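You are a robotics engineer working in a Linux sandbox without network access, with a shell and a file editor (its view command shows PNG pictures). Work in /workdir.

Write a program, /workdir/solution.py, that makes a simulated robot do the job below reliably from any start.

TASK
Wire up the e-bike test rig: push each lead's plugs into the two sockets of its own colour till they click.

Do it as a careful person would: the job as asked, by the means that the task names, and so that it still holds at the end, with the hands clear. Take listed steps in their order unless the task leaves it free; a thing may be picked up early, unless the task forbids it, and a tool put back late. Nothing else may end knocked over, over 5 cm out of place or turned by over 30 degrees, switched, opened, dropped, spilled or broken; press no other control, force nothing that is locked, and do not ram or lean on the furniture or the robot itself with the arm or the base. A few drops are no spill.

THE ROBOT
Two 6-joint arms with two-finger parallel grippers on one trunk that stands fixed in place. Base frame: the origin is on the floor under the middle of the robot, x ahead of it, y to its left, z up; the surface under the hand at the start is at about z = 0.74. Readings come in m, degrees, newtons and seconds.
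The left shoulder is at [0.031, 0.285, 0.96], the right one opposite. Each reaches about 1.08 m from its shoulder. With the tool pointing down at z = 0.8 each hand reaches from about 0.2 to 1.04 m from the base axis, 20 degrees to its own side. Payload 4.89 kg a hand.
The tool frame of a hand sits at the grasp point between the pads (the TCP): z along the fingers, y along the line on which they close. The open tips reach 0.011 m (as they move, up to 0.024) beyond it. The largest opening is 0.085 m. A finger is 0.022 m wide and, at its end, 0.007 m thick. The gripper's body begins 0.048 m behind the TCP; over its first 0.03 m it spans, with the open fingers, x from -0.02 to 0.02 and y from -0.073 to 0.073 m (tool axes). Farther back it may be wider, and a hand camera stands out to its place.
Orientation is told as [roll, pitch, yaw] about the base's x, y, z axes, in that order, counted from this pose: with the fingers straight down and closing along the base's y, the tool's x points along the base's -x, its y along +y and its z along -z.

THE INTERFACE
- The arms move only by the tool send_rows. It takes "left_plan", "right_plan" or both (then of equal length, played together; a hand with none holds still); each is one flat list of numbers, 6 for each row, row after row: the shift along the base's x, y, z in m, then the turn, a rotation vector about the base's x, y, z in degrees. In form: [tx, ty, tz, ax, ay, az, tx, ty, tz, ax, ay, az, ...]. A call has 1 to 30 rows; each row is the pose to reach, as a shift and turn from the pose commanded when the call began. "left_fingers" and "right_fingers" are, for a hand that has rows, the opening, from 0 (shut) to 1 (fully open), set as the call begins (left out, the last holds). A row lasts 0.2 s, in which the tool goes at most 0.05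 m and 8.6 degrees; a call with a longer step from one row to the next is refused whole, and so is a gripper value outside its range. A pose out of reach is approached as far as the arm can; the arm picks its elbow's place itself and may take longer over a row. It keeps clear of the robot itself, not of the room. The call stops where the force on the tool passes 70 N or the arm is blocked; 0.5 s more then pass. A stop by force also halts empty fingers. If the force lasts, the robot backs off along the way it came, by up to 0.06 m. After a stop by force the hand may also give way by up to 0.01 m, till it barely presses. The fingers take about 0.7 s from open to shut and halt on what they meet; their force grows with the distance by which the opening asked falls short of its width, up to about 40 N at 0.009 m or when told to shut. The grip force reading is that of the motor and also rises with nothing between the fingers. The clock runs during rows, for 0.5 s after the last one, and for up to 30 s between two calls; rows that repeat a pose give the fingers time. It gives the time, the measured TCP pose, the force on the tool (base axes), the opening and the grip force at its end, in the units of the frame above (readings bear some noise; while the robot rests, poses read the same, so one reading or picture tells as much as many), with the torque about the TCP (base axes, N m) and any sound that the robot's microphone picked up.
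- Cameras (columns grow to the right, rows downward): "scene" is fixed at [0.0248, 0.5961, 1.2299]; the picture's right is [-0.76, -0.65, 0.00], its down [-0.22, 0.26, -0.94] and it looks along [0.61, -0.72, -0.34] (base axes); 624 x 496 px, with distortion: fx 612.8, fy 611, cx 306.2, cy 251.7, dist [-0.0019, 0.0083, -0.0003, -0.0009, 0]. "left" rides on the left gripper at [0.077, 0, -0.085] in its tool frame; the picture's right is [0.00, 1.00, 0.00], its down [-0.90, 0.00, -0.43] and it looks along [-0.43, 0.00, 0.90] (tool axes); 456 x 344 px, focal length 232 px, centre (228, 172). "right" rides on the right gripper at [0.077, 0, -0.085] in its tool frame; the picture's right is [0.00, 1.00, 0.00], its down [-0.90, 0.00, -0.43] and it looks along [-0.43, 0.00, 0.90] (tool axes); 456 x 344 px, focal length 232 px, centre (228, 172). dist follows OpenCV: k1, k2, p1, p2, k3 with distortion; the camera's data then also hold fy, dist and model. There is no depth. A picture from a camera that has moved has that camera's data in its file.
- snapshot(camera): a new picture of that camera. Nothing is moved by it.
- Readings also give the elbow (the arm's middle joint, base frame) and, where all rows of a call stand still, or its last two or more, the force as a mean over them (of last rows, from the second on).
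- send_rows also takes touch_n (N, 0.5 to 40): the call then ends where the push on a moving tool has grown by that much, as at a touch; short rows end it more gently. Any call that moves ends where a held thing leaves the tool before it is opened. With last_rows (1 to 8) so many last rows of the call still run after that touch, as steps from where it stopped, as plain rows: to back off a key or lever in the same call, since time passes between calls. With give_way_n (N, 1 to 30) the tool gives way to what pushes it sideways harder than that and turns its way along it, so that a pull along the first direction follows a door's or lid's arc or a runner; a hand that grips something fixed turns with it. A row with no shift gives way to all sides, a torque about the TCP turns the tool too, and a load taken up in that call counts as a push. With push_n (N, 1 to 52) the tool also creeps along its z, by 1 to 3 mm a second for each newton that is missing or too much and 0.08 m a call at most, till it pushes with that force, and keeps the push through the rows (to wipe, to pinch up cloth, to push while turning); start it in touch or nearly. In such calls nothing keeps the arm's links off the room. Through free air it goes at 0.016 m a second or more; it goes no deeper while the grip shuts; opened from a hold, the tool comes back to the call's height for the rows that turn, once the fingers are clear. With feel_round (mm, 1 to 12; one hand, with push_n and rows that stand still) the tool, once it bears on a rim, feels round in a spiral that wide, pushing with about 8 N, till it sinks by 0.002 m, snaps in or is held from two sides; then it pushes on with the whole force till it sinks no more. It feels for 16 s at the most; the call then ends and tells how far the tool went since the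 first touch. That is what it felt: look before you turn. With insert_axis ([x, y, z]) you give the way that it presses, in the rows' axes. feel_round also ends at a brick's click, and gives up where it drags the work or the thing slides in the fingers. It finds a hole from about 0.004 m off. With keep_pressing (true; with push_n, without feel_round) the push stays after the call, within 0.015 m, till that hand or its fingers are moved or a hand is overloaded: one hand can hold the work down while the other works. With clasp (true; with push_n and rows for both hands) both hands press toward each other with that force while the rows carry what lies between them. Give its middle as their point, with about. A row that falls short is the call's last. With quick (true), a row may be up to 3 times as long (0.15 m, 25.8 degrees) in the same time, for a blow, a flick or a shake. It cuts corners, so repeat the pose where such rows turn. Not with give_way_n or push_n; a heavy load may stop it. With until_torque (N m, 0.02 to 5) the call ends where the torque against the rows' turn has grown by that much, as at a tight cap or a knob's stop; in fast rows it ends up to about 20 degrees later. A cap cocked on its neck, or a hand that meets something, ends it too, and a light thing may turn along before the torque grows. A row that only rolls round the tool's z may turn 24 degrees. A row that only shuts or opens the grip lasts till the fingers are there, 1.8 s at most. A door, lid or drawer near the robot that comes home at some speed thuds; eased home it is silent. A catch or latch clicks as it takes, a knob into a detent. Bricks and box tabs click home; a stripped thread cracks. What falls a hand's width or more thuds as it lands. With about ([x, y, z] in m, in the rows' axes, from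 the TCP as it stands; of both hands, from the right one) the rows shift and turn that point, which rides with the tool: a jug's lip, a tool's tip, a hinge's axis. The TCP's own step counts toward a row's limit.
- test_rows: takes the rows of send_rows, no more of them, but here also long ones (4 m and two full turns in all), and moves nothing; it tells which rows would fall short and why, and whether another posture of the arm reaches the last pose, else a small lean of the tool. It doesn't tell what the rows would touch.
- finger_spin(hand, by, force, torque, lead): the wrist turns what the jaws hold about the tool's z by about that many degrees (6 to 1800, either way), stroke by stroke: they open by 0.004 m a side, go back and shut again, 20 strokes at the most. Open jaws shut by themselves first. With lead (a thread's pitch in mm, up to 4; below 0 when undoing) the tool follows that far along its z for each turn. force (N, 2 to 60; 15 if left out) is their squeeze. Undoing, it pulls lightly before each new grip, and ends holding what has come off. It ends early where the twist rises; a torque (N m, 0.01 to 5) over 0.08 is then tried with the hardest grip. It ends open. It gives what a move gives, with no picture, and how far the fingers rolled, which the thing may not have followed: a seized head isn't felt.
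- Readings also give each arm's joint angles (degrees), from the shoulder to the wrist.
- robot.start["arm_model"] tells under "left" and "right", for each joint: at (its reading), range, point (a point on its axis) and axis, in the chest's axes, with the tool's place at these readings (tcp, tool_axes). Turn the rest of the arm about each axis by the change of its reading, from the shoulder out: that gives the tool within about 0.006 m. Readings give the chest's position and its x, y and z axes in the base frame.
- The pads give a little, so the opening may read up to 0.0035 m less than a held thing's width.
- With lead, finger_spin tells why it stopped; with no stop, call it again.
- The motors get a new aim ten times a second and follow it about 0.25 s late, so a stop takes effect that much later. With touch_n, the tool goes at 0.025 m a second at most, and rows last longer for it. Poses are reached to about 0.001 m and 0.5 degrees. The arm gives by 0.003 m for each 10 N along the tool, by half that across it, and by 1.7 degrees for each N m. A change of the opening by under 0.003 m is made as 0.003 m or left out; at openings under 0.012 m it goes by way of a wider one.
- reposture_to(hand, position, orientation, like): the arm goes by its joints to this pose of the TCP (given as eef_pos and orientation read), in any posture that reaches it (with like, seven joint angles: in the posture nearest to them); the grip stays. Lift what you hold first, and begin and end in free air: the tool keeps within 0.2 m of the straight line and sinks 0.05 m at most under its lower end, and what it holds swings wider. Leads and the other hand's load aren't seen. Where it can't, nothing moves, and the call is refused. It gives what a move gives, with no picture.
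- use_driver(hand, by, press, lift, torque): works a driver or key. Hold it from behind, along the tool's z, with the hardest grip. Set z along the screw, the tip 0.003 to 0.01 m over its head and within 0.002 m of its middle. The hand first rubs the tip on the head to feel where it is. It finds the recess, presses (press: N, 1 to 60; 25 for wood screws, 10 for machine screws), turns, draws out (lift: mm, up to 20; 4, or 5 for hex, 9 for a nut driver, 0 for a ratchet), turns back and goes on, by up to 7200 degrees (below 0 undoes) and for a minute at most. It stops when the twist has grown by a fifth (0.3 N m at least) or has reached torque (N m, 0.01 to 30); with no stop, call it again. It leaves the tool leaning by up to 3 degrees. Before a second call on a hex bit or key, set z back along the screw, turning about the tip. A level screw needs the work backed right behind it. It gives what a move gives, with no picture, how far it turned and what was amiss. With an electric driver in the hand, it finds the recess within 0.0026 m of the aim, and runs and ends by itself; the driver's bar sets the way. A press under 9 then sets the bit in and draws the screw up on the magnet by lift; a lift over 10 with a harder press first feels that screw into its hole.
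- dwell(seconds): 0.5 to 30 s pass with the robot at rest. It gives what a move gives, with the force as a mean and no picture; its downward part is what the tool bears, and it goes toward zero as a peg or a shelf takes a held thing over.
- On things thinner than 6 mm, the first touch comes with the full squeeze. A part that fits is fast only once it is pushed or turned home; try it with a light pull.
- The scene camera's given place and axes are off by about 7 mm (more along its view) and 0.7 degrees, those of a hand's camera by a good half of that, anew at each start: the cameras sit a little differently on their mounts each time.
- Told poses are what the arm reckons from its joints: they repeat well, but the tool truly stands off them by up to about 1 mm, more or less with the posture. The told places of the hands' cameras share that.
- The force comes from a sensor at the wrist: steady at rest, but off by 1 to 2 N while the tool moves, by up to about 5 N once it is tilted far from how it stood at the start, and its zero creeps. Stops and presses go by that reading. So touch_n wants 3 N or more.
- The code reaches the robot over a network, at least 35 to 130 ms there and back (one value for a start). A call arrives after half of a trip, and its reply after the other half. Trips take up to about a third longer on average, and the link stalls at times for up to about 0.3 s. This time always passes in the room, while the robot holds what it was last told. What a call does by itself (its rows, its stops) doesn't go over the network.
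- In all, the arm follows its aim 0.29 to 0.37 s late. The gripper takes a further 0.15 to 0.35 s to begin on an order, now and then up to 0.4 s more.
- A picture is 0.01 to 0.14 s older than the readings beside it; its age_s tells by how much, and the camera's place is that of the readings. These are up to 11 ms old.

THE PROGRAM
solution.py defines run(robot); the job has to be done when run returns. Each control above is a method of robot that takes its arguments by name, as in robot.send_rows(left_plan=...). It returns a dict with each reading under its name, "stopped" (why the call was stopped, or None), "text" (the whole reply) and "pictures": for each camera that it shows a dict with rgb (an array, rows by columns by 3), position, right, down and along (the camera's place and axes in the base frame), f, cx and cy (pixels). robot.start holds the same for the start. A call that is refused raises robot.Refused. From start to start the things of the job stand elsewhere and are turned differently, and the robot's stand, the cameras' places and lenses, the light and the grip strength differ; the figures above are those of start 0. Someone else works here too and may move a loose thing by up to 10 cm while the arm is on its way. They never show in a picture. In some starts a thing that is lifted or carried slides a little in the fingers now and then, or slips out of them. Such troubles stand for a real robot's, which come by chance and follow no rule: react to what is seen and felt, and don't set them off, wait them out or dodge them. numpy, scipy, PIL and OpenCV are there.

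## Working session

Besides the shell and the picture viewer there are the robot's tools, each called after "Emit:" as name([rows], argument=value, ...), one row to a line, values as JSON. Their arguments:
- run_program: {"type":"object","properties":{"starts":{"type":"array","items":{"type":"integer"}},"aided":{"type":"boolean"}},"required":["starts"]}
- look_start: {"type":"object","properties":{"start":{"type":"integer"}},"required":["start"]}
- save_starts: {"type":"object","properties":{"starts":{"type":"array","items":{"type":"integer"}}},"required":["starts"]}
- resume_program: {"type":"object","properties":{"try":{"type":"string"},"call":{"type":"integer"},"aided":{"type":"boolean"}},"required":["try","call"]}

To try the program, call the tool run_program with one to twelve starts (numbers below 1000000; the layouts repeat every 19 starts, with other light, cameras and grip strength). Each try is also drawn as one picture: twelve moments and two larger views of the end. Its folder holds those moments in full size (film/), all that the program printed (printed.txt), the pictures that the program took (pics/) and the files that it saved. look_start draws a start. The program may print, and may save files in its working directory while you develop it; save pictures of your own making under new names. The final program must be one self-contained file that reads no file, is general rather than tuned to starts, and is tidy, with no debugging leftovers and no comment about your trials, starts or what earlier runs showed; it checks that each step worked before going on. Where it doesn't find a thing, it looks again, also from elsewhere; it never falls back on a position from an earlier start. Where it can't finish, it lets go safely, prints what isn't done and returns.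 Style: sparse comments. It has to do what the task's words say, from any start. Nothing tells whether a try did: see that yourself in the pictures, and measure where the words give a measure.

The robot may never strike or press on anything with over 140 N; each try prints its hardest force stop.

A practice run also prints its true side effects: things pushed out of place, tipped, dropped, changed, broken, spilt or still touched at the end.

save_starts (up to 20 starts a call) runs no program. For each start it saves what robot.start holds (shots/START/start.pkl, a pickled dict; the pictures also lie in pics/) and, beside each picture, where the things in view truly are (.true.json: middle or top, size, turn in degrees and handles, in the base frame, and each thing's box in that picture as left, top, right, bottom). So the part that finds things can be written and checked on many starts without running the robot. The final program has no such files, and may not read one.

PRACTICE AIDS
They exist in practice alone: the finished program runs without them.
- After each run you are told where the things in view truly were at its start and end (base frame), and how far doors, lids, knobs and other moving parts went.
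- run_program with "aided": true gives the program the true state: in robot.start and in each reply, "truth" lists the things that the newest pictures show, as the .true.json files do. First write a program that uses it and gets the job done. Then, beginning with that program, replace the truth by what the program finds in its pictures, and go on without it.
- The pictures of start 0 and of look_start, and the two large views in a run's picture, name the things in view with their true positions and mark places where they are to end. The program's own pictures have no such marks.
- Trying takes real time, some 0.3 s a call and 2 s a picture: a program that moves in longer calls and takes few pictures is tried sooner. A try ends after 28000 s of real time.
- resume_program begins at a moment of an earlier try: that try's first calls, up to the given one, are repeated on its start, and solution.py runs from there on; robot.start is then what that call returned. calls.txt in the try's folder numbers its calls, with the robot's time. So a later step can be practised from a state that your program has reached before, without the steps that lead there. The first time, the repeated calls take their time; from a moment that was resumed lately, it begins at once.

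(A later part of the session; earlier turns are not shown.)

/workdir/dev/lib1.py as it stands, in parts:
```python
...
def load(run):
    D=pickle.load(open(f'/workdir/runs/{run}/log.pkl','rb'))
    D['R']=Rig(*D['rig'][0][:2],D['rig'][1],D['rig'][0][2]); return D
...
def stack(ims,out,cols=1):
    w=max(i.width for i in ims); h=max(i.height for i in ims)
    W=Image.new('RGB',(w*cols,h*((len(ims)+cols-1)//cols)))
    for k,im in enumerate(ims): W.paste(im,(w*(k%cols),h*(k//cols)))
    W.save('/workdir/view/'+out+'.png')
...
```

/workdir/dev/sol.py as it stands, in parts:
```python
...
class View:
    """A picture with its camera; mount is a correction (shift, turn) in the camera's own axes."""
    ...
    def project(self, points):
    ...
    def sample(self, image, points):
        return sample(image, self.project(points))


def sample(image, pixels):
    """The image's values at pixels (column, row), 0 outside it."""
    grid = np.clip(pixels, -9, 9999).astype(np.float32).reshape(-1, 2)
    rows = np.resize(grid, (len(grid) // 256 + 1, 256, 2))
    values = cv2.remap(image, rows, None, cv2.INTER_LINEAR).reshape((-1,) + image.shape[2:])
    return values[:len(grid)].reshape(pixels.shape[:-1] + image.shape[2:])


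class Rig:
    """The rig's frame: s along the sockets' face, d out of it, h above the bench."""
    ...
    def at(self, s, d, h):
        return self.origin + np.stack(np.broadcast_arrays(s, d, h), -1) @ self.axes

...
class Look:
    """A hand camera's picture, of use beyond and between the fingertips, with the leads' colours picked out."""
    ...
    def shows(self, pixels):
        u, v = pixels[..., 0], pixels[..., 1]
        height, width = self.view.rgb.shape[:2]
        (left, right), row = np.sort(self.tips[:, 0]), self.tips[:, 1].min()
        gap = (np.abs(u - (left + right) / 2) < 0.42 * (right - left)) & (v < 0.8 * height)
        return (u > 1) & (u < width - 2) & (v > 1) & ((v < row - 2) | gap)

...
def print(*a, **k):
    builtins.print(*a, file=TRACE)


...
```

```bash
cd /workdir/dev; cat p_plan.py
```

```text
ENTRY_HEIGHT, CLEAR_LIFT = 0.069, 0.014
WIDEST_TURN = np.radians(105)
LONGEST_DRAG, TAUT_LENGTH = 0.09, 0.265
BLOCKED, SHUN = 8.0, 4.5

# The fingers and their links as blocks: half width, thickness beyond the opening, and reach along the tool.
FINGER_BLOCKS = np.array([(0.011, 0.007, TIP), (0.011, 0.013, 0.016), (0.015, 0.027, -0.017), (0.015, 0.05, -0.045)])
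# Stances of the fingers: lean, how far they reach below the point, how far back they stand, and a cost.
FIRM_STANCES = [(15, 0.0075, 0, 0), (25, 0.0075, 0, 0.3), (15, 0.0045, 0, 0.5), (15, 0.0075, 0.004, 0.6),
                (35, 0.0075, 0, 0.8), (25, 0.0075, 0.004, 1.2)]
LIGHT_STANCES = [(0, 0.0075, 0, 0), (15, 0.0075, 0, 0.1), (30, 0.0075, 0, 0.4)]
PINCH = (0, 0.0016, 0, 1.0)
# Play between the open fingers and the thing, their offset to one side, their skew against its axis, and a cost.
SPANS = [(0.012, 0, 0, 0), (0.0065, 0, 0, 0.15), (0.0065, 0.0015, 0, 0.4), (0.0065, -0.0015, 0, 0.4),
         (0.0065, 0, 0.4, 1.5), (0.0065, 0, -0.4, 1.5)]
ENTRIES = np.array([(x, y, 0) for x in np.arange(-0.036, 0.037, 0.004) for y in np.arange(-0.04, 0.041, 0.004)])
EXITS = np.array([(x, y, 0) for x in np.arange(-0.08, 0.021, 0.01) for y in np.arange(-0.05, 0.051, 0.01)])


class Scene:
    """The leads as one survey shows them; filled maps the places of sockets that got a plug to their colours."""

    def __init__(self, looks, rig, filled):
        self.looks, self.rig = sorted(looks, key=lambda look: look.view.axes[2, 2]), rig
        self.seated = {s: colour for s, colour in filled.items() if not self.shows_empty(s, colour)}
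        self.vacant = {colour: [s for s in SOCKETS[colour] if s not in self.seated] for colour in COLOURS}
        self.home = [Plug(colour, np.r_[rig.at(s, PLUG_FRONT, SOCKET_HEIGHT), rig.inward, 0], 1.0)
                     for s, colour in self.seated.items()]
        self.plugs = {colour: find_plugs(looks, rig, colour, [plug for plug in self.home if plug.colour == colour])
                      for colour in COLOURS if self.vacant[colour]}
        self.cloud = find_cables(self.looks, rig, self.loose() + self.home)

    def loose(self):
        return [plug for plugs in self.plugs.values() for plug in plugs]

    def missing(self):
        return [colour for colour, plugs in self.plugs.items() if len(plugs) < len(self.vacant[colour])]

    def refine(self, look, plug):
        """Take in a close look at a plug; its better pose, or None if it no longer lies there."""
        self.looks = [look] + self.looks
        better = fit_plug(self.looks + [look], plug, self.rig.bench)
        if likeness([look], plug.colour, better.pose) < 0.4 or not lies_loose(self.rig, better):
            return None
        self.plugs[plug.colour] = [better if other is plug else other for other in self.plugs[plug.colour]]
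        self.cloud = find_cables(self.looks, self.rig, self.loose() + self.home)
        return better

    def shows_empty(self, s, colour):
        """Whether some look sees clean through where a plug in this socket would be."""
        for look in self.looks:
            pixels = look.view.project(self.rig.at(s, np.arange(0.018, 0.034, 0.002), SOCKET_HEIGHT))
            covered = np.maximum(sample(look.tints[colour], pixels), sample(look.others(colour), pixels))
            if look.shows(pixels).all() and covered.mean() < 0.15:
                return True
        return False

    def trace(self, plug, count=14):
        """Points down the plug's cable, 6 mm apart, each with the heading that leads back to the plug."""
        points = self.cloud[plug.colour]
        at, way, path, gaps = plug.centre + OUTLINE_T[0] * plug_axes(plug.pose), -unit(plug.heading), [], 0
        while len(path) < count and gaps < 4:
            ahead = at + 0.006 * way
            offset = points - ahead
            near = ((np.abs(offset @ way) < 0.004) & (np.abs(offset @ np.cross(UP, way)) < 0.006)
                    & (np.abs(offset[:, 2]) < 0.009))
            gaps = 0 if near.any() else gaps + 1
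            if near.any():
                middle = offset[near].mean(0)
                ahead = ahead + middle - (middle @ way) * way
                way = (0.009 * way + ahead - at) * (1, 1, 0)
                way /= np.linalg.norm(way)
            at = ahead
            path.append((at, np.arctan2(-way[1], -way[0]), gaps == 0))
        return [(point, heading) for point, heading, seen in path if seen]

    def presumed(self, colour):
        """For a plug that doesn't show: one at the far end of the cable, as far as that can be followed."""
        for other in self.home + self.loose():
            path = self.trace(other, 46) if other.colour == colour else []
            if path:
                point, heading = path[-1]
                return Plug(colour, np.r_[point + OUTLINE_T[0] * unit(heading), heading + np.pi, 0], 0.0)
        return None

    def arcs_over(self, plug, grip):
        """The finished leads that stand round the grip and under whose arcs the plug's cable runs out."""
        own = np.concatenate([plug_balls(plug.pose)[::-1, :3]] + [[at] for at, _ in self.trace(plug, 24)])
        fingers = grip.point + (0 if grip.entry is None else grip.entry)
        own = own[np.linalg.norm(own - fingers, axis=1).argmin():]
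        arcs = []
        for colour, points in self.cloud.items():
            above = (cdist(own[:, :2], points[:, :2]) < 0.008) & (points[:, 2] > own[:, 2:] + 0.003)
            if not self.vacant[colour] and beyond(colour, self.rig.local(fingers)[0]) < 0.005 and above.any():
                arcs.append(colour)
        return arcs

    def caught(self, plug, grip, socket):
        """Whether the way to the socket would drag another lead's arc taut."""
        return any(beyond(other, socket) > LONGEST_DRAG for other in self.arcs_over(plug, grip))

    def tails(self, colour):
        """Where this lead's cable leaves those of its plugs that are in."""
        return np.reshape([plug_balls(plug.pose)[0, :3] for plug in self.home if plug.colour == colour], (-1, 3))

    def obstacles(self, plug, cable):
        """All of the leads but this plug and the given stretch of its cable, as balls (x, y, z, radius, give)."""
        own = np.array([point for point, _ in cable] + list(plug_balls(plug.pose)[:, :3]))
        parts = [np.array([[9.0, 9.0, 0.0, 0.0, 1.0]])]
        for colour, points in self.cloud.items():
            if colour == plug.colour:
                points = points[cdist(points * (1, 1, 0.6), own * (1, 1, 0.6)).min(1) > 0.008]
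            lever = cdist(points, self.tails(colour)).min(1, initial=1)
            parts.append(np.column_stack([points, 0 * lever + CABLE_RADIUS, np.clip(0.6 * lever, 0.002, 0.025)]))
        for others, give in ((self.loose(), 0.025), (self.home, 0.0001)):
            parts += [np.insert(plug_balls(other.pose), 4, give, axis=1) for other in others if other is not plug]
        return np.concatenate(parts)


class Grip:
    """A way to take a plug or cable at a point; entry and exit are level offsets on the way in and out."""

    def __init__(self, bench, point, heading, radius, stance, span):
        (lean, depth, back, _), (slack, aside, self.skew, _) = stance, span
        heading += self.skew
        self.point, self.heading, self.radius, self.lean = point, heading, radius, lean
        self.opening = 2 * (radius + HALF_FINGER * abs(np.sin(self.skew))) / np.cos(self.skew) + slack
        self.axes, self.cost = tool_axes(heading, lean), stance[-1] + span[-1]
        self.level = np.array([unit(heading), unit(heading + np.pi / 2), UP])
        front, heel = self.axes @ (-HALF_FINGER, 0, TIP), self.axes @ (HALF_FINGER, 0, TIP)
        lowest = max(bench + 0.0006, point[2] - depth)
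        self.position = point + (HALF_FINGER - back) * unit(heading) - front + aside * self.axes[:, 1]
        self.position[2] = lowest - heel[2]
        self.over = point[2] + radius + 0.002 - lowest
        self.entry, self.exit = None, np.zeros(3)

    def raised(self, by):
        return self.position + self.axes[:, 2] * by / self.axes[2, 2]

    def aligned(self, plug):
        """The plug as the shutting fingers leave it."""
        return Plug(plug.colour, np.r_[self.point + turned(plug.centre - self.point, self.skew),
                                       plug.heading + self.skew, plug.pitch], plug.score)

    def room(self, balls):
        """How far each ball lies outside each of the open fingers' blocks, the space between them included."""
        x, y, z = ((balls[:, :3] - self.position) @ self.axes).T
        gaps = np.stack([np.abs(x), np.abs(y) - self.opening / 2, z], -1) - FINGER_BLOCKS[:, None]
        return np.linalg.norm(gaps.clip(0), axis=-1) + gaps.max(-1).clip(None, 0) - balls[:, 3]

    def hanging(self, balls):
        """Which balls are high enough for fingers that hover over the point to push them aside."""
        return (balls[:, :3] - self.raised(self.over)) @ self.axes[:, 2] < TIP - 0.0005

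    def strain(self, rig, balls, entries, goals, opening):
        """How far fingers let down at entries push hanging balls on their way to goals, in shares of their give."""
        across = self.axes[:, :2]
        local = (balls[:, :3] - self.position) @ across
        side = local - (entries @ across)[:, None]
        shut = FINGER_BLOCKS[1, :2] + balls[:, 3:4]
        pushed = (shut + (0, opening / 2) - np.sign(side) * (local - (goals @ across)[:, None])).clip(0)
        pushed = pushed * (1 + (np.sign(side) * (rig.axes[1] @ across)).clip(0))
        pushed = np.where(np.abs(side) > shut + 0.001, pushed, np.inf).min(-1)
        return (pushed / balls[:, 4]).max(-1, initial=0)


def within_turn(rig, heading):
    return abs(wrap(heading - rig.inward)) < WIDEST_TURN


def fits(rig, position, axes, opening):
    return reachable(position, axes) and rig_clearance(rig, position, axes, opening) > 0.001


def rate_grip(rig, grip, balls):
    """Choose the grip's entry and give its cost: below 1 it is clean, from BLOCKED on it would catch something."""
    if not (fits(rig, grip.position, grip.axes, grip.opening) and reachable(grip.raised(ENTRY_HEIGHT), grip.axes)):
        return np.inf
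    room, hanging = grip.room(balls), grip.hanging(balls)
    if room[:, balls[:, 4] < 0.001].min(initial=1) < 0.0015:
        return np.inf
    low = room[:2, ~hanging].min(initial=1)
    cost = 250 * np.clip(0.003 - low, 0, 0.004) + (BLOCKED - 500 * low if low < -0.001 else 0)
    cost += 3 * (-room[2:] / balls[:, 4]).max(initial=0)
    if room[:2, hanging].min(initial=1) > 0.001:
        return cost
    # Shut fingers go down beside the hanging cables and then shoulder them out of the way.
    entries, high = ENTRIES @ grip.level, balls[hanging]
    strain = grip.strain(rig, high, entries, 0 * entries, grip.opening)
    beside = np.abs(((high[:, :3] - grip.position - entries[:, None]) @ grip.axes)[..., :2]) - FINGER_BLOCKS[1, :2]
    gap = (beside.max(-1) - high[:, 3]).min(-1)
    prices = (1 + 20 * np.linalg.norm(entries, axis=1) + 2 * strain + 12 * (strain - 1).clip(0)
              + 300 * (0.004 - gap).clip(0))
    for choice in np.argsort(prices)[:25]:
        entry = entries[choice]
        if (prices[choice] < 20 and fits(rig, grip.raised(grip.over) + entry, grip.axes, 0)
                and reachable(grip.raised(ENTRY_HEIGHT) + entry, grip.axes)):
            grip.entry = entry
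            return cost + prices[choice]
    return np.inf


def rate_exit(rig, grip, plug, balls):
    """Choose how to draw the plug out from under what hangs over it before lifting it, and give the cost."""
    exits, high = EXITS @ grip.level, balls[grip.hanging(balls)]
    entry = np.zeros((1, 3)) if grip.entry is None else grip.entry[None]
    strain = grip.strain(rig, high, entry, exits, 2 * grip.radius)
    nose, across = np.linspace(grip.point, plug.centre + PIN_TIP * unit(plug.heading), 12), grip.axes[:, :2]
    over = balls[balls[:, 2] > plug.centre[2] + 0.006]
    prices = 25 * np.linalg.norm(exits, axis=1) + np.nan_to_num(1.5 * strain + 12 * (strain - 1).clip(0), posinf=20)
    if len(over):
        apart, nearest = cKDTree(over[:, :3] @ across).query((nose + exits[:, None]) @ across)
        overlap = (over[nearest, 3] + 0.007 - apart).clip(0, 0.004)
        prices += (overlap * np.where(over[nearest, 4] < 0.006, 2500, 900)).max(1)
    for choice in np.argsort(prices):
        if fits(rig, grip.raised(CLEAR_LIFT) + exits[choice], grip.axes, 2 * grip.radius):
            grip.exit = exits[choice]
            return prices[choice]
    return 0.0


def best_grip(rig, plug, point, heading, radius, balls, stances):
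    """The best of the grips at a point."""
    balls = balls[np.linalg.norm((balls[:, :3] - point)[:, :2], axis=1) < 0.12]
    near = balls[np.linalg.norm((balls[:, :3] - point)[:, :2], axis=1) < 0.075]
    grips = []
    for stance, span in sorted(itertools.product(stances, SPANS), key=lambda pair: pair[0][-1] + pair[1][-1]):
        if within_turn(rig, heading + span[2]) and all(other.cost > stance[-1] + span[-1] for other in grips):
            grip = Grip(rig.bench, point, heading, radius, stance, span)
            grip.cost += rate_grip(rig, grip, near)
            grips.append(grip)
    grips = [grip for grip in sorted(grips, key=lambda grip: grip.cost)[:4] if np.isfinite(grip.cost)]
    for grip in grips:
        grip.cost += 0.6 * rate_exit(rig, grip, grip.aligned(plug), balls)
    return min(grips, key=lambda grip: grip.cost, default=None)


def body_grip(scene, plug):
    """The best grip on the plug that is firm enough to push it home."""
    balls = scene.obstacles(plug, scene.trace(plug, 4))
    return best_grip(scene.rig, plug, plug.centre, plug.heading, PLUG_RADIUS, balls, FIRM_STANCES)


def count_near(marks, point, radius):
    return sum(np.linalg.norm((mark - point)[:2]) < radius for mark in marks)


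def plan_shift(scene, plug, socket, failures, tried):
    """For a plug that can't be taken for good where it lies: a cost, a grip on it or its cable, and a goal."""
    rig, cable = scene.rig, scene.trace(plug, 24)
    balls = scene.obstacles(plug, cable)
    holds = [(plug.centre, plug.heading, PLUG_RADIUS, LIGHT_STANCES + [PINCH])]
    for point, heading in cable[2:-2]:
        height = rig.bench + CABLE_RADIUS if point[2] < rig.bench + 0.008 else point[2]
        holds.append((np.r_[point[:2], height], heading, CABLE_RADIUS, LIGHT_STANCES))
    grips = []
    for (point, heading, radius, stances), facing in itertools.product(holds, (0, np.pi)):
        cost = 40 * np.linalg.norm(point - plug.centre) + SHUN * count_near(failures, point, 0.01)
        if sum(other.cost < cost for other in grips) < 5:
            grip = best_grip(rig, plug, point, heading + facing, radius, balls, stances)
            if grip:
                grip.cost += cost + 5 * scene.caught(plug, grip, socket)
                grips.append(grip)
    places, plans = free_places(scene, plug, socket, tried), []
    for grip in sorted(grips, key=lambda grip: grip.cost)[:5]:
        cost, goal = choose_goal(scene, plug, grip, places)
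        if goal:
            plans.append((grip.cost + cost, grip, goal))
    return min(plans, key=lambda plan: plan[0], default=None)


def at_rest(spread):
    """Distance from the face and splay of a loose plug that has slid to lie so far beside its lead's seated one."""
    return 0.027 + 2.4 * spread ** 2, 5.5 * spread


def resting_places(scene, plug):
    """Places (s, d, splay) where the plug's springy cable will let it lie, each with a cost."""
    rig, places = scene.rig, []
    anchors = [s for s in SOCKETS[plug.colour] if s in scene.seated]
    for anchor, side, spread in itertools.product(anchors, (1, -1), np.arange(0.04, 0.165, 0.01)):
        lies = [at_rest(spread)] + [(d, 0.21 + 7.5 * d + 0.7 * spread) for d in np.arange(0.1, 0.19, 0.02)]
        wrong_side = side * (scene.vacant[plug.colour][0] - anchor) < 0
        places += [(anchor + side * spread, d, side * splay, 2.0 * wrong_side) for d, splay in lies]
    if not anchors:
        for aside, back in itertools.product(np.arange(-0.08, 0.081, 0.01), np.arange(-0.06, 0.076, 0.015)):
            s, d, _ = rig.local(plug.centre + aside * unit(plug.heading + np.pi / 2) - back * unit(plug.heading))
            swung = wrap(plug.heading - rig.inward) + aside / 0.16
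            places += [(s, d, swung - np.clip(swung, -turn, turn), 15 * abs(back) + 2 * turn) for turn in (0, 0.5, 1.2)]
    return [place for place in places if -0.31 < place[0] < 0.34 and 0.028 < place[1] < 0.185]


def free_places(scene, plug, socket, tried):
    """The best places for the plug to lie, each as a cost and the plug there."""
    rig, balls = scene.rig, scene.obstacles(plug, scene.trace(plug, 36))
    everything = cKDTree(balls[:, :2])
    hanging = cKDTree(balls[(balls[:, 2] > rig.bench + 0.014) | (balls[:, 3] == 0), :2])
    barriers = [other for other in COLOURS if not scene.vacant[other] and beyond(other, socket) > LONGEST_DRAG]
    rough, places = [], []
    for s, d, splay, cost in resting_places(scene, plug):
        there = Plug(plug.colour, np.r_[rig.at(s, d, PLUG_RADIUS), rig.inward + splay, 0], 1.0)
        body, tail = (there.centre + np.outer(t, unit(there.heading)) for t in ((-0.014, 0, 0.014), (-0.035, -0.055)))
        moved = np.linalg.norm(there.centre - plug.centre) + 0.02 * abs(wrap(there.heading - plug.heading))
        cost += (200 * max(0.03 - everything.query(body[:, :2])[0].min(), 0)
                 + 60 * max(0.015 - everything.query(tail[:, :2])[0].min(), 0)
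                 + 100 * max(0.02 - hanging.query(tail[:, :2])[0].min(), 0)
                 + 10 * moved + 200 * max(0.03 - moved, 0) + 2 * max(abs(splay) - 1.2, 0) + 100 * max(0.05 - d, 0)
                 + 3 * any(encloses(other, s, d) for other in barriers) + 3 * count_near(tried, there.centre, 0.025))
        rough.append((cost, there))
    for cost, there in sorted(rough, key=lambda place: place[0])[:60]:
        grip = best_grip(rig, there, there.centre, there.heading, PLUG_RADIUS, balls, FIRM_STANCES)
        places.append((cost + (min(grip.cost, BLOCKED) if grip else BLOCKED), there))
    return sorted(places, key=lambda place: place[0])


def choose_goal(scene, plug, grip, places):
    """The cost and the goal (place, tool's position and axes, lift on the way) to which the grip brings the plug."""
    rig, best = scene.rig, (np.inf, None)
    balls, held = scene.obstacles(plug, scene.trace(plug, 36)), grip.aligned(plug)
    arcs = scene.arcs_over(plug, grip)
    fence = np.concatenate([scene.cloud[other] for other in arcs] + [[(9, 9, 9)]])
    tethers = [(scene.tails(other), TAUT_LENGTH) for other in arcs]
    tethers.append((scene.tails(plug.colour), TAUT_LENGTH + PIN_TIP - np.linalg.norm(grip.point - plug.centre)))
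    for cost, there in places:
        turn = wrap(there.heading - held.heading)
        tool = there.centre + turned(grip.position - held.centre, turn)
        tool[2] = grip.position[2] - (grip.point[2] - rig.bench - grip.radius)
        way = np.linspace(grip.position + grip.exit, tool, 30)[:, :2]
        trail = np.linspace(held.centre + grip.exit, there.centre, 30)[4:, :2]
        passed = (cdist(way, balls[:, :2]).min(0) < 0.02) | (cdist(trail, balls[:, :2]).min(0) < 0.008)
        lift = max((balls[passed, 2] - rig.bench).max(initial=0) + 0.008, CLEAR_LIFT)
        lift += 0.15 * np.linalg.norm(grip.point - plug.centre)
        cost += 30 * (lift - CLEAR_LIFT) + 6 * (cdist(way, fence[:, :2]).min() < 0.005)
        ends = [grip.point + grip.exit, tool + turned(grip.point - grip.position, turn)]
        cost += 500 * sum(max(cdist(ends, tails).sum(1).max() - length, 0) for tails, length in tethers)
        axes = tool_axes(grip.heading + turn, grip.lean)
        if (cost < best[0] and within_turn(rig, grip.heading + turn) and reachable(tool + ENTRY_HEIGHT * UP, axes)
                and fits(rig, tool - 0.003 * rig.axes[1], axes, grip.opening)):
            best = (cost, (there.centre, tool, axes, lift))
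    return best


def arc(colour):
    """Where the cable of a lead that is plugged in at both ends will hang (s, d)."""
    low, high = sorted(SOCKETS[colour])
    share = np.linspace(0, 1, 41)
    return low + (high - low) * (share - 0.11 * np.sin(2 * np.pi * share)), 0.04 + 0.095 * np.sin(np.pi * share) ** 0.9


def encloses(colour, s, d):
    return d < np.interp(s, *arc(colour), left=0, right=0) - 0.005


def beyond(colour, s):
    """How far a place lies outside the span of this lead's sockets."""
    return max(min(SOCKETS[colour]) - s, s - max(SOCKETS[colour]))


def overhung(socket, s, d):
    """How nearly a plug at (s, d) lies under the one in this socket, from 0 to 1."""
    return np.interp(abs(s - socket), [0.026, 0.05], [1, 0]) * np.interp(d, [0.04, 0.07], [1, 0])


def cover(colour, socket, s, d, tethered):
    """How badly this lead, once plugged in at both ends, stands in the way of a plug at (s, d)."""
    arc_s, arc_d = arc(colour)
    nearness = np.clip((0.034 - np.hypot(arc_s - s, arc_d - d - 0.01)) / 0.014, 0, 1)
    return max((nearness * np.interp(arc_d, [0.04, 0.07, 0.1, 0.13], [3, 2, 2, 3])).max(),
               (7 if tethered else 4) * max(overhung(end, s, d) for end in SOCKETS[colour]),
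               np.interp(beyond(colour, socket), [0.04, 0.12], [0, 5]) * encloses(colour, s, d))


def clutter(scene, colour, start, end):
    """How badly this lead, lying loose, stands in the way of a plug that slides from start to end (s, d)."""
    points = np.concatenate([scene.cloud[colour]] + [plug_balls(plug.pose)[:, :3] for plug in scene.plugs[colour]])
    apart = cdist(np.linspace(end, start, 10), scene.rig.local(points)[:, :2]).min(1)
    nearness = np.clip((0.026 - apart) / 0.008, 0, 1)
    return 2.0 * nearness[0] + 1.5 * nearness.max()


def drawn_along(spread, d, pull):
    """Where a plug slides to (spread, d) as its lead's other end is pulled so far towards the face and plugged in."""
    if spread > 0.16:
        return 0.16, 0.045 + 0.55 * d
    slide = min(np.interp(spread, [0.05, 0.1], [0.6, 0.2]) * pull, d - 0.026)
    return max(spread + 0.45 * slide, 0), d - slide


def openings(scene, colour):
    """The ways to go on with a lead: (plug, socket, where that plug lies, where the other lies, where it will lie)."""
    rig, (low, high) = scene.rig, sorted(SOCKETS[colour])
    plugs = scene.plugs[colour]
    places = [rig.local(plug.centre)[:2] for plug in plugs]
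    if len(plugs) < 2:
        return [(plug, s, at, None, None) for plug, at in zip(plugs, places) for s in scene.vacant[colour]]
    across = unit(np.angle(sum(np.exp(1j * plug.heading) for plug in plugs)) + np.pi / 2)
    order = (0, 1) if (plugs[1].centre - plugs[0].centre) @ across > 0 else (1, 0)
    ways = []
    for (a, b), s, side in ((order, low, 1), (order[::-1], high, -1)):
        spread, d = drawn_along(side * (places[b][0] - s), places[b][1], places[a][1] - PLUG_FRONT)
        ways.append((plugs[a], s, places[a], places[b], np.array([s + side * spread, d])))
    return ways


def rank_openings(scene):
    """The next plug and socket of each way to go on, with the trouble that it makes for the plugs still to come."""
    leads = frozenset(colour for colour in scene.plugs if scene.plugs[colour])
    ways = {colour: openings(scene, colour) for colour in leads}

    @functools.lru_cache(None)
    def hindrance(colour, k, other, unplugged):
        _, s, first, second, end = ways[colour][k]
        slides = [(s, first, first)] + ([] if end is None else [(sum(SOCKETS[colour]) - s, second, end)])
        return sum(clutter(scene, other, a, b) if unplugged else cover(other, socket, *b, tethered)
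                   for tethered, (socket, a, b) in enumerate(slides))

    @functools.lru_cache(None)
    def own_price(colour, k):
        _, s, first, _, end = ways[colour][k]
        if end is None:
            return 3 * abs(first[0] - s)
        axes = tool_axes(scene.rig.inward + at_rest(end[0] - s)[1], 15)
        too_far = stretch(scene.rig.at(*end, 0.03), axes) - LONGEST_STRETCH
        return 3 * abs(first[0] - s) + 7 * overhung(s, *end) + np.interp(too_far, [-0.01, 0.04], [0, 3])

    def price(colour, k, left):
        others = sum(hindrance(colour, k, other, other in left) for other in COLOURS if other != colour)
        return own_price(colour, k) + others

    @functools.lru_cache(None)
    def least(left):
        return min((price(colour, k, left) + least(left - {colour})
                    for colour in left for k in range(len(ways[colour]))), default=0)

    return [(price(colour, k, leads) + least(leads - {colour}) - 8 * (len(scene.vacant[colour]) < 2), way[0], way[1])
            for colour in COLOURS if colour in leads for k, way in enumerate(ways[colour])]
```

```bash
cd /workdir/dev; cat > w1.py <<'EOF'
from lib1 import *
F=pickle.load(open('first.pkl','rb'))
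print(F[0]['truth'][0])
rows=[]
for f in F:
    rig=Rig(*f['rig']); out={}
    for c in ('white','blue','green','red','purple'):
        vals=[];woods=[]
        for pic,tips in zip(f['pics'],f['tips']):
            v=View(pic,f['mount']); L=Look(v,rig,tips,0.3)
            pixels = v.project(rig.at(*np.meshgrid(np.arange(-0.32, 0.4, 0.004), np.arange(0.02, 0.22, 0.004)), 0))
            wood=np.median(sample(v.rgb,pixels)[L.shows(pixels)],axis=0)
            for t in f['truth']:
                if c in t['name']:
                    ctr=np.array(t.get('middle') or t.get('top'))
                    px=v.project(ctr)
                    if L.shows(px):
                        rgb=sample(cv2.blur(v.rgb,(3,3)),px[None])[0].astype(float)
                        r=np.log((rgb+12)/(wood+12.)); vals.append([r[0]-r[1],r[2]-r[1],r[1],*rgb]); woods.append(wood)
        out[c]=np.median(vals,0) if vals else np.zeros(6)
        if c=='white': out['wood']=np.median(woods,0) if woods else np.zeros(3)
    rows.append((f['run'],out))
rows.sort(key=lambda r:r[1]['white'][1])
for r,o in rows: print(r.ljust(14),'wood',o['wood'].round(),'white',o['white'][:3].round(2),o['white'][3:].round(),'blue',o['blue'][:3].round(2),'red',o['red'][:2].round(2))
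EOF
python w1.py
```

```text
{'name': 'red plug', 'centre': [0.846, -0.009, 0.746], 'size': [0.013, 0.013, 0.05], 'yaw': 156.0, 'tilt': 90, 'foot_top_z': [0.74, 0.753], 'box': [75, 395, 94, 416]}Traceback (most recent call last):
  File "/workdir/dev/w1.py", line 16, in <module>
    px=v.project(ctr)
  File "/workdir/dev/sol.py", line 51, in project
    local = (points - self.position) @ self.axes
             ~~~~~~~^~~~~~~~~~~~~~~
TypeError: unsupported operand type(s) for -: 'NoneType' and 'float'
```

```bash
cd /workdir/dev; sed -i "s/t.get('middle') or t.get('top')/t['centre']/" w1.py; python w1.py
```

```text
{'name': 'red plug', 'centre': [0.846, -0.009, 0.746], 'size': [0.013, 0.013, 0.05], 'yaw': 156.0, 'tilt': 90, 'foot_top_z': [0.74, 0.753], 'box': [75, 395, 94, 416]}
028_start239   wood [171. 231. 222.] white [0.08 0.04 0.09] [208. 255. 255.] blue [-0.55  0.55 -0.41] red [0.75 0.18]
020_start44    wood [241. 228. 186.] white [-0.06  0.19  0.11] [254. 255. 255.] blue [-0.51  0.58 -0.3 ] red [0.63 0.16]
025_start64    wood [230. 217. 176.] white [-0.06  0.2   0.15] [254. 255. 254.] blue [-0.56  0.62 -0.34] red [0.77 0.16]
023_start51    wood [216. 197. 158.] white [-0.09  0.2   0.24] [252. 255. 255.] blue [-0.59  0.73 -0.45] red [0.95 0.15]
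028_start218   wood [201. 181. 146.] white [-0.11  0.2   0.25] [233. 235. 234.] blue [-0.5   0.64 -0.31] red [0.72 0.2 ]
027_start206   wood [200. 180. 142.] white [-0.11  0.21  0.33] [249. 250. 248.] blue [-0.52  0.71 -0.4 ] red [0.73 0.19]
028_start213   wood [224. 197. 157.] white [-0.12  0.22  0.23] [254. 254. 254.] blue [-0.56  0.7  -0.44] red [0.69 0.19]
023_start59    wood [215. 194. 149.] white [-0.11  0.22  0.16] [248. 251. 245.] blue [-0.5   0.68 -0.37] red [0.76 0.16]
020_start45    wood [200. 176. 132.] white [-0.1   0.22  0.26] [237. 232. 223.] blue [-0.55  0.69 -0.4 ] red [0.88 0.15]
027_start204   wood [179. 158. 123.] white [-0.1   0.23  0.27] [210. 210. 209.] blue [-0.52  0.74 -0.4 ] red [0.76 0.22]
028_start228   wood [195. 175. 134.] white [-0.11  0.23  0.21] [216. 218. 215.] blue [-0.48  0.72 -0.46] red [0.68 0.17]
020_start48    wood [203. 180. 141.] white [-0.11  0.23  0.26] [236. 236. 235.] blue [-0.53  0.65 -0.28] red [0.78 0.15]
027_start210   wood [190. 170. 133.] white [-0.12  0.23  0.31] [235. 241. 245.] blue [-0.5   0.72 -0.41] red [0.64 0.19]
025_start65    wood [181. 160. 124.] white [-0.12  0.23  0.29] [220. 222. 220.] blue [-0.67  0.76 -0.38] red [0.87 0.22]
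020_start46    wood [196. 171. 126.] white [-0.12  0.23  0.25] [228. 225. 217.] blue [-0.54  0.69 -0.31] red [0.72 0.2 ]
023_start56    wood [203. 181. 142.] white [-0.12  0.23  0.22] [231. 233. 238.] blue [-0.54  0.72 -0.41] red [0.73 0.2 ]
025_start70    wood [168. 156. 122.] white [-0.12  0.23  0.24] [196. 208. 210.] blue [-0.55  0.76 -0.48] red [0.81 0.22]
025_start67    wood [211. 181. 139.] white [-0.12  0.23  0.24] [239. 234. 229.] blue [-0.53  0.72 -0.44] red [0.71 0.2 ]
020_start40    wood [178. 162. 129.] white [-0.11  0.23  0.25] [190. 195. 196.] blue [-0.54  0.78 -0.45] red [0.78 0.22]
023_start53    wood [208. 182. 137.] white [-0.12  0.23  0.31] [254. 253. 244.] blue [-0.53  0.72 -0.45] red [0.66 0.17]
026_start86    wood [172. 157. 123.] white [-0.11  0.23  0.22] [192. 199. 200.] blue [-0.55  0.72 -0.38] red [0.69 0.21]
028_start215   wood [225. 200. 155.] white [-0.11  0.23  0.23] [250. 252. 250.] blue [-0.46  0.57 -0.25] red [0.66 0.14]
026_start79    wood [185. 163. 122.] white [-0.12  0.23  0.23] [217. 218. 216.] blue [-0.52  0.77 -0.39] red [0.77 0.21]
023_start52    wood [179. 155. 121.] white [-0.12  0.24  0.29] [216. 213. 210.] blue [-0.55  0.69 -0.33] red [0.8  0.19]
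028_start217   wood [182. 159. 120.] white [-0.12  0.24  0.24] [216. 214. 208.] blue [-0.57  0.74 -0.36] red [0.75 0.2 ]
026_start75    wood [187. 164. 122.] white [-0.11  0.24  0.24] [207. 206. 200.] blue [-0.55  0.73 -0.38] red [0.68 0.21]
023_start68    wood [188. 184. 144.] white [-0.12  0.24  0.31] [221. 246. 253.] blue [-0.53  0.78 -0.5 ] red [0.77 0.2 ]
020_start43    wood [171. 148. 110.] white [-0.12  0.24  0.27] [200. 197. 191.] blue [-0.58  0.78 -0.46] red [0.84 0.2 ]
027_start203   wood [194. 172. 126.] white [-0.13  0.24  0.26] [219. 222. 215.] blue [-0.56  0.77 -0.49] red [0.79 0.21]
020_start42    wood [222. 194. 151.] white [-0.12  0.24  0.21] [243. 242. 242.] blue [-0.5   0.69 -0.43] red [0.59 0.17]
023_start58    wood [180. 164. 128.] white [-0.12  0.25  0.33] [206. 213. 213.] blue [-0.55  0.75 -0.37] red [0.8  0.24]
027_start209   wood [199. 177. 131.] white [-0.12  0.25  0.22] [216. 216. 209.] blue [-0.54  0.72 -0.4 ] red [0.82 0.18]
026_start74    wood [221. 196. 150.] white [-0.11  0.25  0.25] [254. 254. 254.] blue [-0.52  0.73 -0.47] red [0.77 0.17]
020_start50    wood [211. 183. 136.] white [-0.12  0.25  0.19] [228. 223. 213.] blue [-0.5   0.71 -0.42] red [0.77 0.2 ]
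020_start47    wood [204. 182. 133.] white [-0.12  0.25  0.24] [237. 238. 225.] blue [-0.53  0.71 -0.36] red [0.85 0.14]
019_start25    wood [214. 185. 138.] white [-0.13  0.25  0.3 ] [255. 253. 245.] blue [-0.47  0.68 -0.31] red [0.64 0.18]
026_start72    wood [199. 178. 127.] white [-0.11  0.25  0.31] [225. 228. 216.] blue [-0.57  0.77 -0.41] red [0.82 0.22]
019_start27    wood [208. 186. 137.] white [-0.11  0.25  0.21] [230. 233. 223.] blue [-0.6   0.77 -0.4 ] red [0.76 0.2 ]
023_start57    wood [192. 167. 124.] white [-0.13  0.25  0.33] [226. 226. 218.] blue [-0.6   0.77 -0.38] red [0.88 0.22]
026_start73    wood [196. 173. 126.] white [-0.11  0.25  0.33] [244. 245. 235.] blue [-0.49  0.74 -0.42] red [0.66 0.19]
027_start201   wood [195. 166. 124.] white [-0.13  0.25  0.31] [233. 227. 219.] blue [-0.52  0.77 -0.46] red [0.81 0.2 ]
026_start125   wood [202. 171. 121.] white [-0.12  0.25  0.34] [253. 244. 226.] blue [-0.56  0.77 -0.47] red [0.8  0.19]
025_start61    wood [209. 177. 127.] white [-0.15  0.26  0.29] [254. 252. 238.] blue [-0.56  0.79 -0.49] red [0.72 0.21]
027_start200   wood [210. 188. 140.] white [-0.11  0.26  0.27] [248. 250. 245.] blue [-0.54  0.74 -0.41] red [0.72 0.2 ]
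027_start205   wood [181. 152. 106.] white [-0.13  0.26  0.3 ] [221. 213. 198.] blue [-0.59  0.82 -0.58] red [0.91 0.19]
028_start216   wood [195. 165. 125.] white [-0.13  0.26  0.32] [228. 223. 221.] blue [-0.62  0.81 -0.48] red [0.81 0.23]
020_start41    wood [219. 184. 134.] white [-0.15  0.26  0.29] [255. 252. 233.] blue [-0.54  0.7  -0.34] red [0.79 0.2 ]
025_start62    wood [185. 170. 126.] white [-0.12  0.26  0.29] [228. 238. 233.] blue [-0.56  0.79 -0.48] red [0.71 0.22]
019_start23    wood [187. 163. 120.] white [-0.12  0.26  0.33] [227. 226. 221.] blue [-0.55  0.78 -0.43] red [0.78 0.22]
026_start78    wood [241. 214. 158.] white [-0.11  0.26  0.15] [253. 253. 245.] blue [-0.52  0.72 -0.42] red [0.76 0.16]
025_start69    wood [189. 162. 117.] white [-0.12  0.26  0.28] [226. 219. 209.] blue [-0.57  0.76 -0.39] red [0.87 0.19]
025_start66    wood [193. 163. 121.] white [-0.13  0.27  0.28] [229. 222. 216.] blue [-0.59  0.8  -0.43] red [1.   0.15]
027_start211   wood [164. 137.  98.] white [-0.14  0.27  0.26] [189. 186. 180.] blue [-0.59  0.82 -0.48] red [0.86 0.22]
019_start29    wood [209. 167. 115.] white [-0.11  0.27  0.31] [246. 220. 202.] blue [-0.64  0.78 -0.36] red [0.81 0.2 ]
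023_start60    wood [214. 194. 142.] white [-0.11  0.27  0.23] [242. 246. 243.] blue [-0.46  0.66 -0.23] red [0.75 0.16]
026_start71    wood [163. 146. 106.] white [-0.13  0.27  0.31] [200. 208. 203.] blue [-0.57  0.8  -0.4 ] red [0.84 0.22]
027_start202   wood [227. 202. 150.] white [-0.11  0.27  0.22] [254. 254. 254.] blue [-0.64  0.71 -0.33] red [0.8 0.2]
019_start21    wood [203. 167. 115.] white [-0.12  0.27  0.29] [241. 226. 211.] blue [-0.59  0.81 -0.44] red [0.85 0.19]
020_start39    wood [200. 173. 126.] white [-0.12  0.27  0.29] [254. 251. 246.] blue [-0.55  0.78 -0.42] red [0.66 0.22]
025_start63    wood [188. 165. 122.] white [-0.12  0.27  0.32] [231. 232. 230.] blue [-0.53  0.72 -0.27] red [0.84 0.2 ]
027_start208   wood [195. 174. 123.] white [-0.11  0.27  0.26] [221. 224. 212.] blue [-0.6   0.75 -0.39] red [0.77 0.17]
028_start212   wood [164. 139.  96.] white [-0.12  0.27  0.21] [181. 175. 164.] blue [-0.54  0.78 -0.46] red [0.97 0.15]
026_start96    wood [200. 164. 117.] white [-0.13  0.27  0.35] [244. 231. 219.] blue [-0.52  0.79 -0.41] red [0.63 0.23]
023_start54    wood [188. 162. 115.] white [-0.14  0.27  0.36] [227. 228. 219.] blue [-0.53  0.78 -0.4 ] red [0.81 0.22]
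028_start229   wood [169. 143.  99.] white [-0.13  0.27  0.33] [217. 210. 197.] blue [-0.57  0.83 -0.46] red [0.72 0.25]
023_start55    wood [205. 184. 132.] white [-0.11  0.28  0.3 ] [250. 252. 244.] blue [-0.55  0.79 -0.5 ] red [0.79 0.21]
019_start38    wood [190. 152. 102.] white [-0.12  0.28  0.31] [237. 217. 198.] blue [-0.57  0.8  -0.4 ] red [0.82 0.23]
025_start87    wood [167. 150. 106.] white [-0.12  0.28  0.35] [210. 219. 211.] blue [-0.58  0.8  -0.46] red [0.96 0.21]
025_start106   wood [177. 150. 102.] white [-0.12  0.28  0.3 ] [212. 204. 189.] blue [-0.52  0.74 -0.36] red [0.89 0.19]
019_start31    wood [178. 156. 116.] white [-0.13  0.28  0.26] [199. 200. 195.] blue [-0.57  0.79 -0.41] red [0.95 0.21]
025_start77    wood [214. 182. 126.] white [-0.14  0.28  0.28] [239. 236. 223.] blue [-0.54  0.78 -0.36] red [0.69 0.23]
028_start234   wood [191. 169. 118.] white [-0.12  0.28  0.32] [237. 238. 225.] blue [-0.55  0.72 -0.3 ] red [0.83 0.18]
026_start144   wood [210. 192. 140.] white [-0.11  0.28  0.27] [244. 255. 250.] blue [-0.63  0.74 -0.35] red [0.84 0.19]
028_start214   wood [199. 176. 123.] white [-0.12  0.28  0.29] [238. 241. 230.] blue [-0.57  0.8  -0.42] red [0.81 0.22]
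019_start24    wood [190. 162. 115.] white [-0.13  0.29  0.29] [224. 219. 209.] blue [-0.63  0.84 -0.39] red [0.84 0.19]
026_start76    wood [237. 211. 152.] white [-0.11  0.29  0.18] [255. 255. 252.] blue [-0.54  0.68 -0.4 ] red [0.77 0.15]
027_start207   wood [205. 168. 113.] white [-0.14  0.29  0.32] [247. 235. 217.] blue [-0.58  0.82 -0.48] red [0.74 0.23]
028_start220   wood [181. 152. 102.] white [-0.14  0.29  0.26] [207. 204. 188.] blue [-0.49  0.81 -0.62] red [ 0.94 -0.04]
020_start49    wood [253. 219. 150.] white [-0.14  0.35  0.14] [254. 254. 254.] blue [-0.62  0.74 -0.33] red [0.79 0.2 ]
023_start49    wood [238. 201. 137.] white [-0.16  0.36  0.23] [254. 254. 254.] blue [-0.62  0.74 -0.33] red [0.8 0.2]
```

```bash
cd /workdir/dev; cat > w2.py <<'EOF'
from lib1 import *
F={f['run']:f for f in pickle.load(open('first.pkl','rb'))}
ims=[]
for r in ('028_start239','020_start44'):
    f=F[r]
    for k in (0,2): ims.append(Image.fromarray(f['pics'][k]['rgb']).resize((912,688),Image.BICUBIC))
stack(ims,'w2',2)
EOF
python w2.py
```

```text
(no output)
```

View /workdir/view/w2.png

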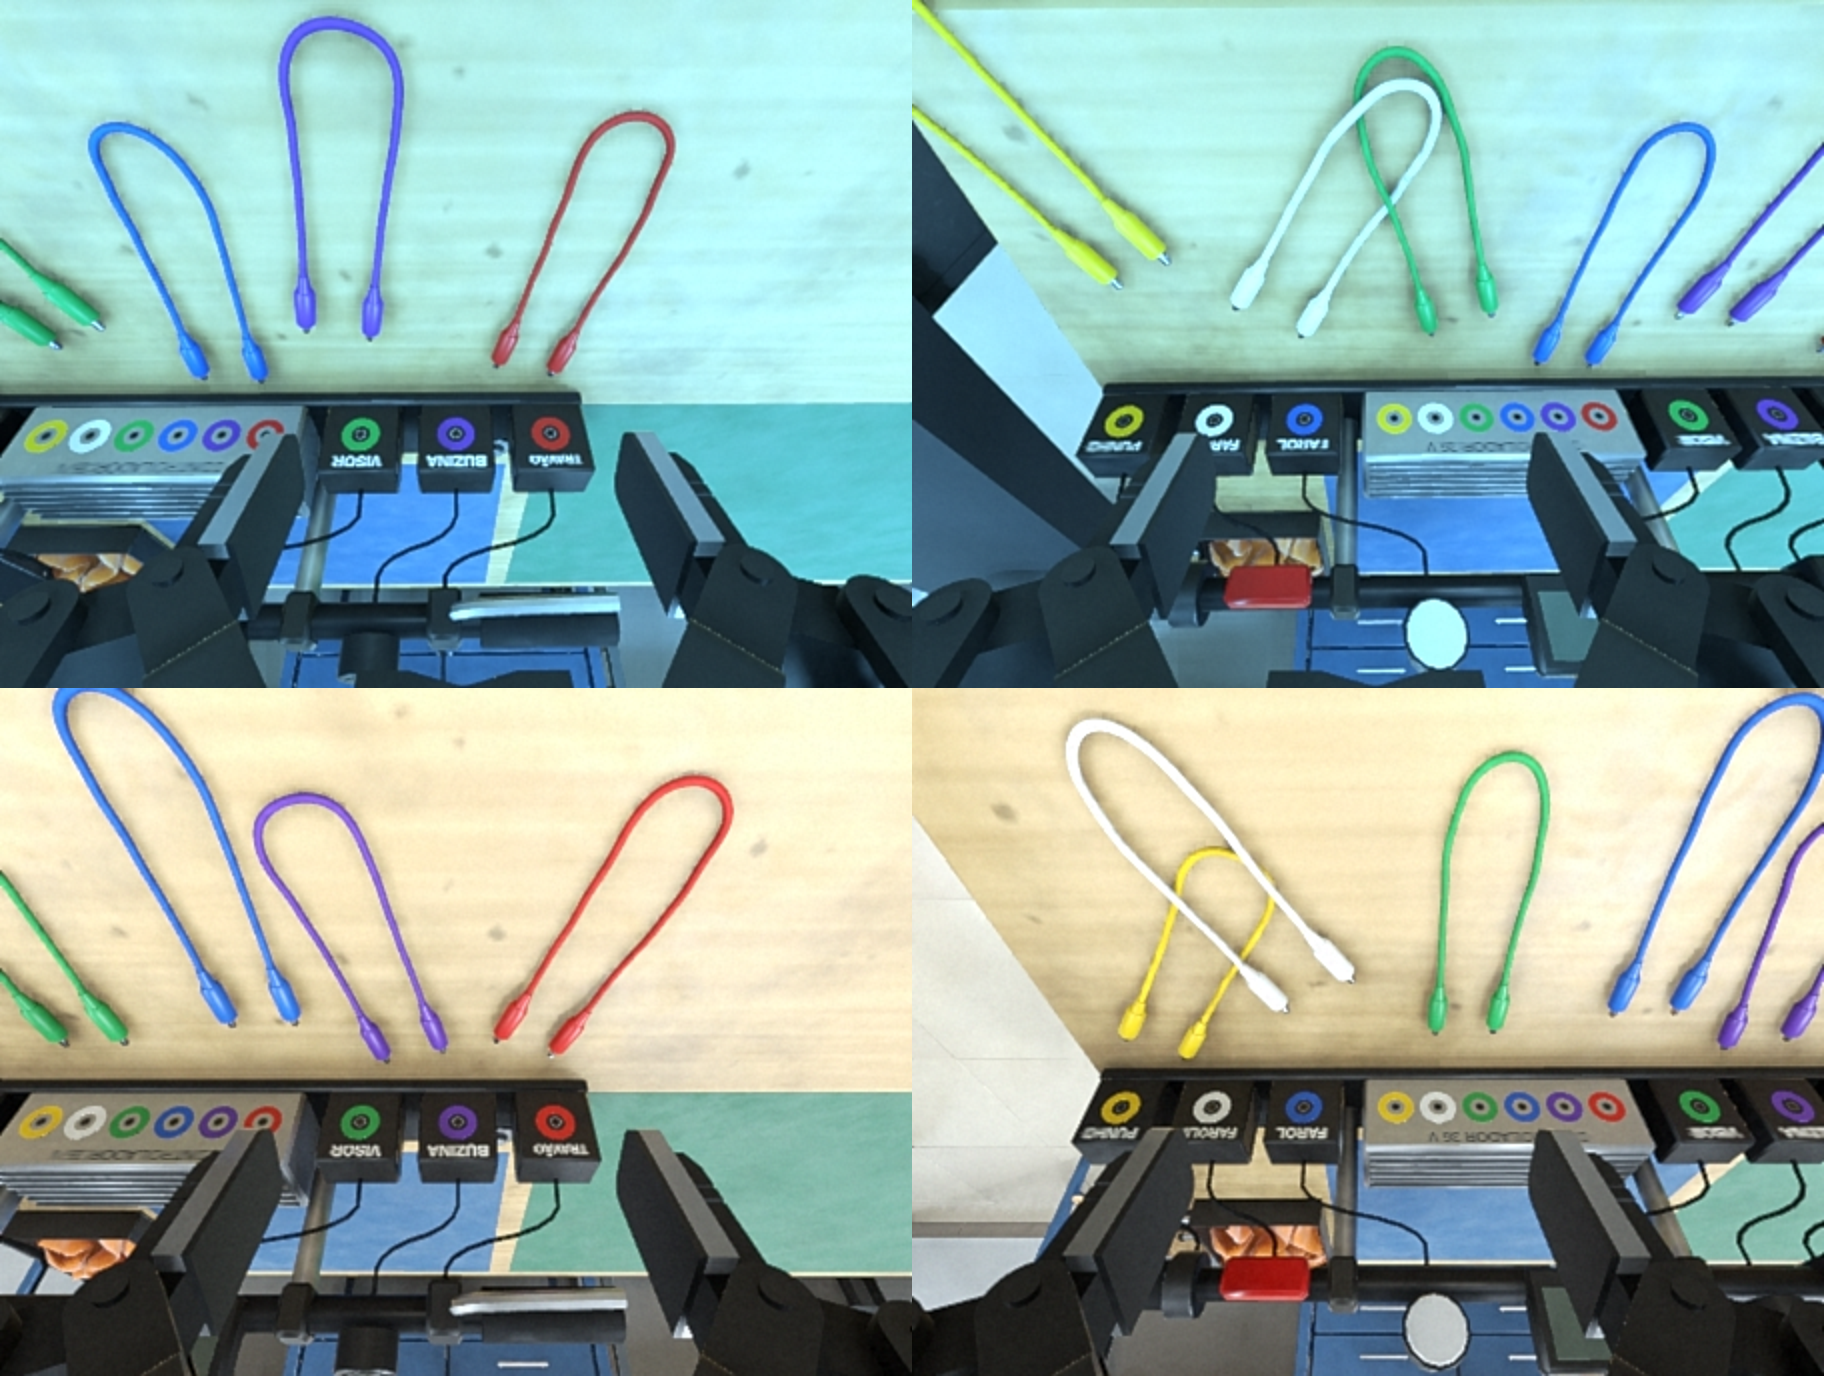

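Emit:
save_starts(starts=[2000,2001,2002,2003,2004,2005,2006,2007,2008,2009,2010,2011,2012,2013,2014,2015,2016,2017,2018,2019])

```text
shots/2000: start.pkl, pics/000_scene.true.json, pics/000_right.true.json, pics/000_left.true.json
shots/2001: start.pkl, pics/000_scene.true.json, pics/000_right.true.json, pics/000_left.true.json
shots/2002: start.pkl, pics/000_scene.true.json, pics/000_right.true.json, pics/000_left.true.json
shots/2003: start.pkl, pics/000_scene.true.json, pics/000_right.true.json, pics/000_left.true.json
shots/2004: start.pkl, pics/000_scene.true.json, pics/000_right.true.json, pics/000_left.true.json
shots/2005: start.pkl, pics/000_scene.true.json, pics/000_right.true.json, pics/000_left.true.json
shots/2006: start.pkl, pics/000_scene.true.json, pics/000_right.true.json, pics/000_left.true.json
shots/2007: start.pkl, pics/000_scene.true.json, pics/000_right.true.json, pics/000_left.true.json
shots/2008: start.pkl, pics/000_scene.true.json, pics/000_right.true.json, pics/000_left.true.json
shots/2009: start.pkl, pics/000_scene.true.json, pics/000_right.true.json, pics/000_left.true.json
shots/2010: start.pkl, pics/000_scene.true.json, pics/000_right.true.json, pics/000_left.true.json
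shots/2011: start.pkl, pics/000_scene.true.json, pics/000_right.true.json, pics/000_left.true.json
shots/2012: start.pkl, pics/000_scene.true.json, pics/000_right.true.json, pics/000_left.true.json
shots/2013: start.pkl, pics/000_scene.true.json, pics/000_right.true.json, pics/000_left.true.json
shots/2014: start.pkl, pics/000_scene.true.json, pics/000_right.true.json, pics/000_left.true.json
shots/2015: start.pkl, pics/000_scene.true.json, pics/000_right.true.json, pics/000_left.true.json
shots/2016: start.pkl, pics/000_scene.true.json, pics/000_right.true.json, pics/000_left.true.json
shots/2017: start.pkl, pics/000_scene.true.json, pics/000_right.true.json, pics/000_left.true.json
shots/2018: start.pkl, pics/000_scene.true.json, pics/000_right.true.json, pics/000_left.true.json
shots/2019: start.pkl, pics/000_scene.true.json, pics/000_right.true.json, pics/000_left.true.json
```

Emit:
save_starts(starts=[2020,2021,2022,2023,2024,2025,2026,2027,2028,2029,2030,2031,2032,2033,2034,2035,2036,2037,2038,2039])

```text
shots/2020: start.pkl, pics/000_scene.true.json, pics/000_right.true.json, pics/000_left.true.json
shots/2021: start.pkl, pics/000_scene.true.json, pics/000_right.true.json, pics/000_left.true.json
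shots/2022: start.pkl, pics/000_scene.true.json, pics/000_right.true.json, pics/000_left.true.json
shots/2023: start.pkl, pics/000_scene.true.json, pics/000_right.true.json, pics/000_left.true.json
shots/2024: start.pkl, pics/000_scene.true.json, pics/000_right.true.json, pics/000_left.true.json
shots/2025: start.pkl, pics/000_scene.true.json, pics/000_right.true.json, pics/000_left.true.json
shots/2026: start.pkl, pics/000_scene.true.json, pics/000_right.true.json, pics/000_left.true.json
shots/2027: start.pkl, pics/000_scene.true.json, pics/000_right.true.json, pics/000_left.true.json
shots/2028: start.pkl, pics/000_scene.true.json, pics/000_right.true.json, pics/000_left.true.json
shots/2029: start.pkl, pics/000_scene.true.json, pics/000_right.true.json, pics/000_left.true.json
shots/2030: start.pkl, pics/000_scene.true.json, pics/000_right.true.json, pics/000_left.true.json
shots/2031: start.pkl, pics/000_scene.true.json, pics/000_right.true.json, pics/000_left.true.json
shots/2032: start.pkl, pics/000_scene.true.json, pics/000_right.true.json, pics/000_left.true.json
shots/2033: start.pkl, pics/000_scene.true.json, pics/000_right.true.json, pics/000_left.true.json
shots/2034: start.pkl, pics/000_scene.true.json, pics/000_right.true.json, pics/000_left.true.json
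shots/2035: start.pkl, pics/000_scene.true.json, pics/000_right.true.json, pics/000_left.true.json
shots/2036: start.pkl, pics/000_scene.true.json, pics/000_right.true.json, pics/000_left.true.json
shots/2037: start.pkl, pics/000_scene.true.json, pics/000_right.true.json, pics/000_left.true.json
shots/2038: start.pkl, pics/000_scene.true.json, pics/000_right.true.json, pics/000_left.true.json
shots/2039: start.pkl, pics/000_scene.true.json, pics/000_right.true.json, pics/000_left.true.json
```

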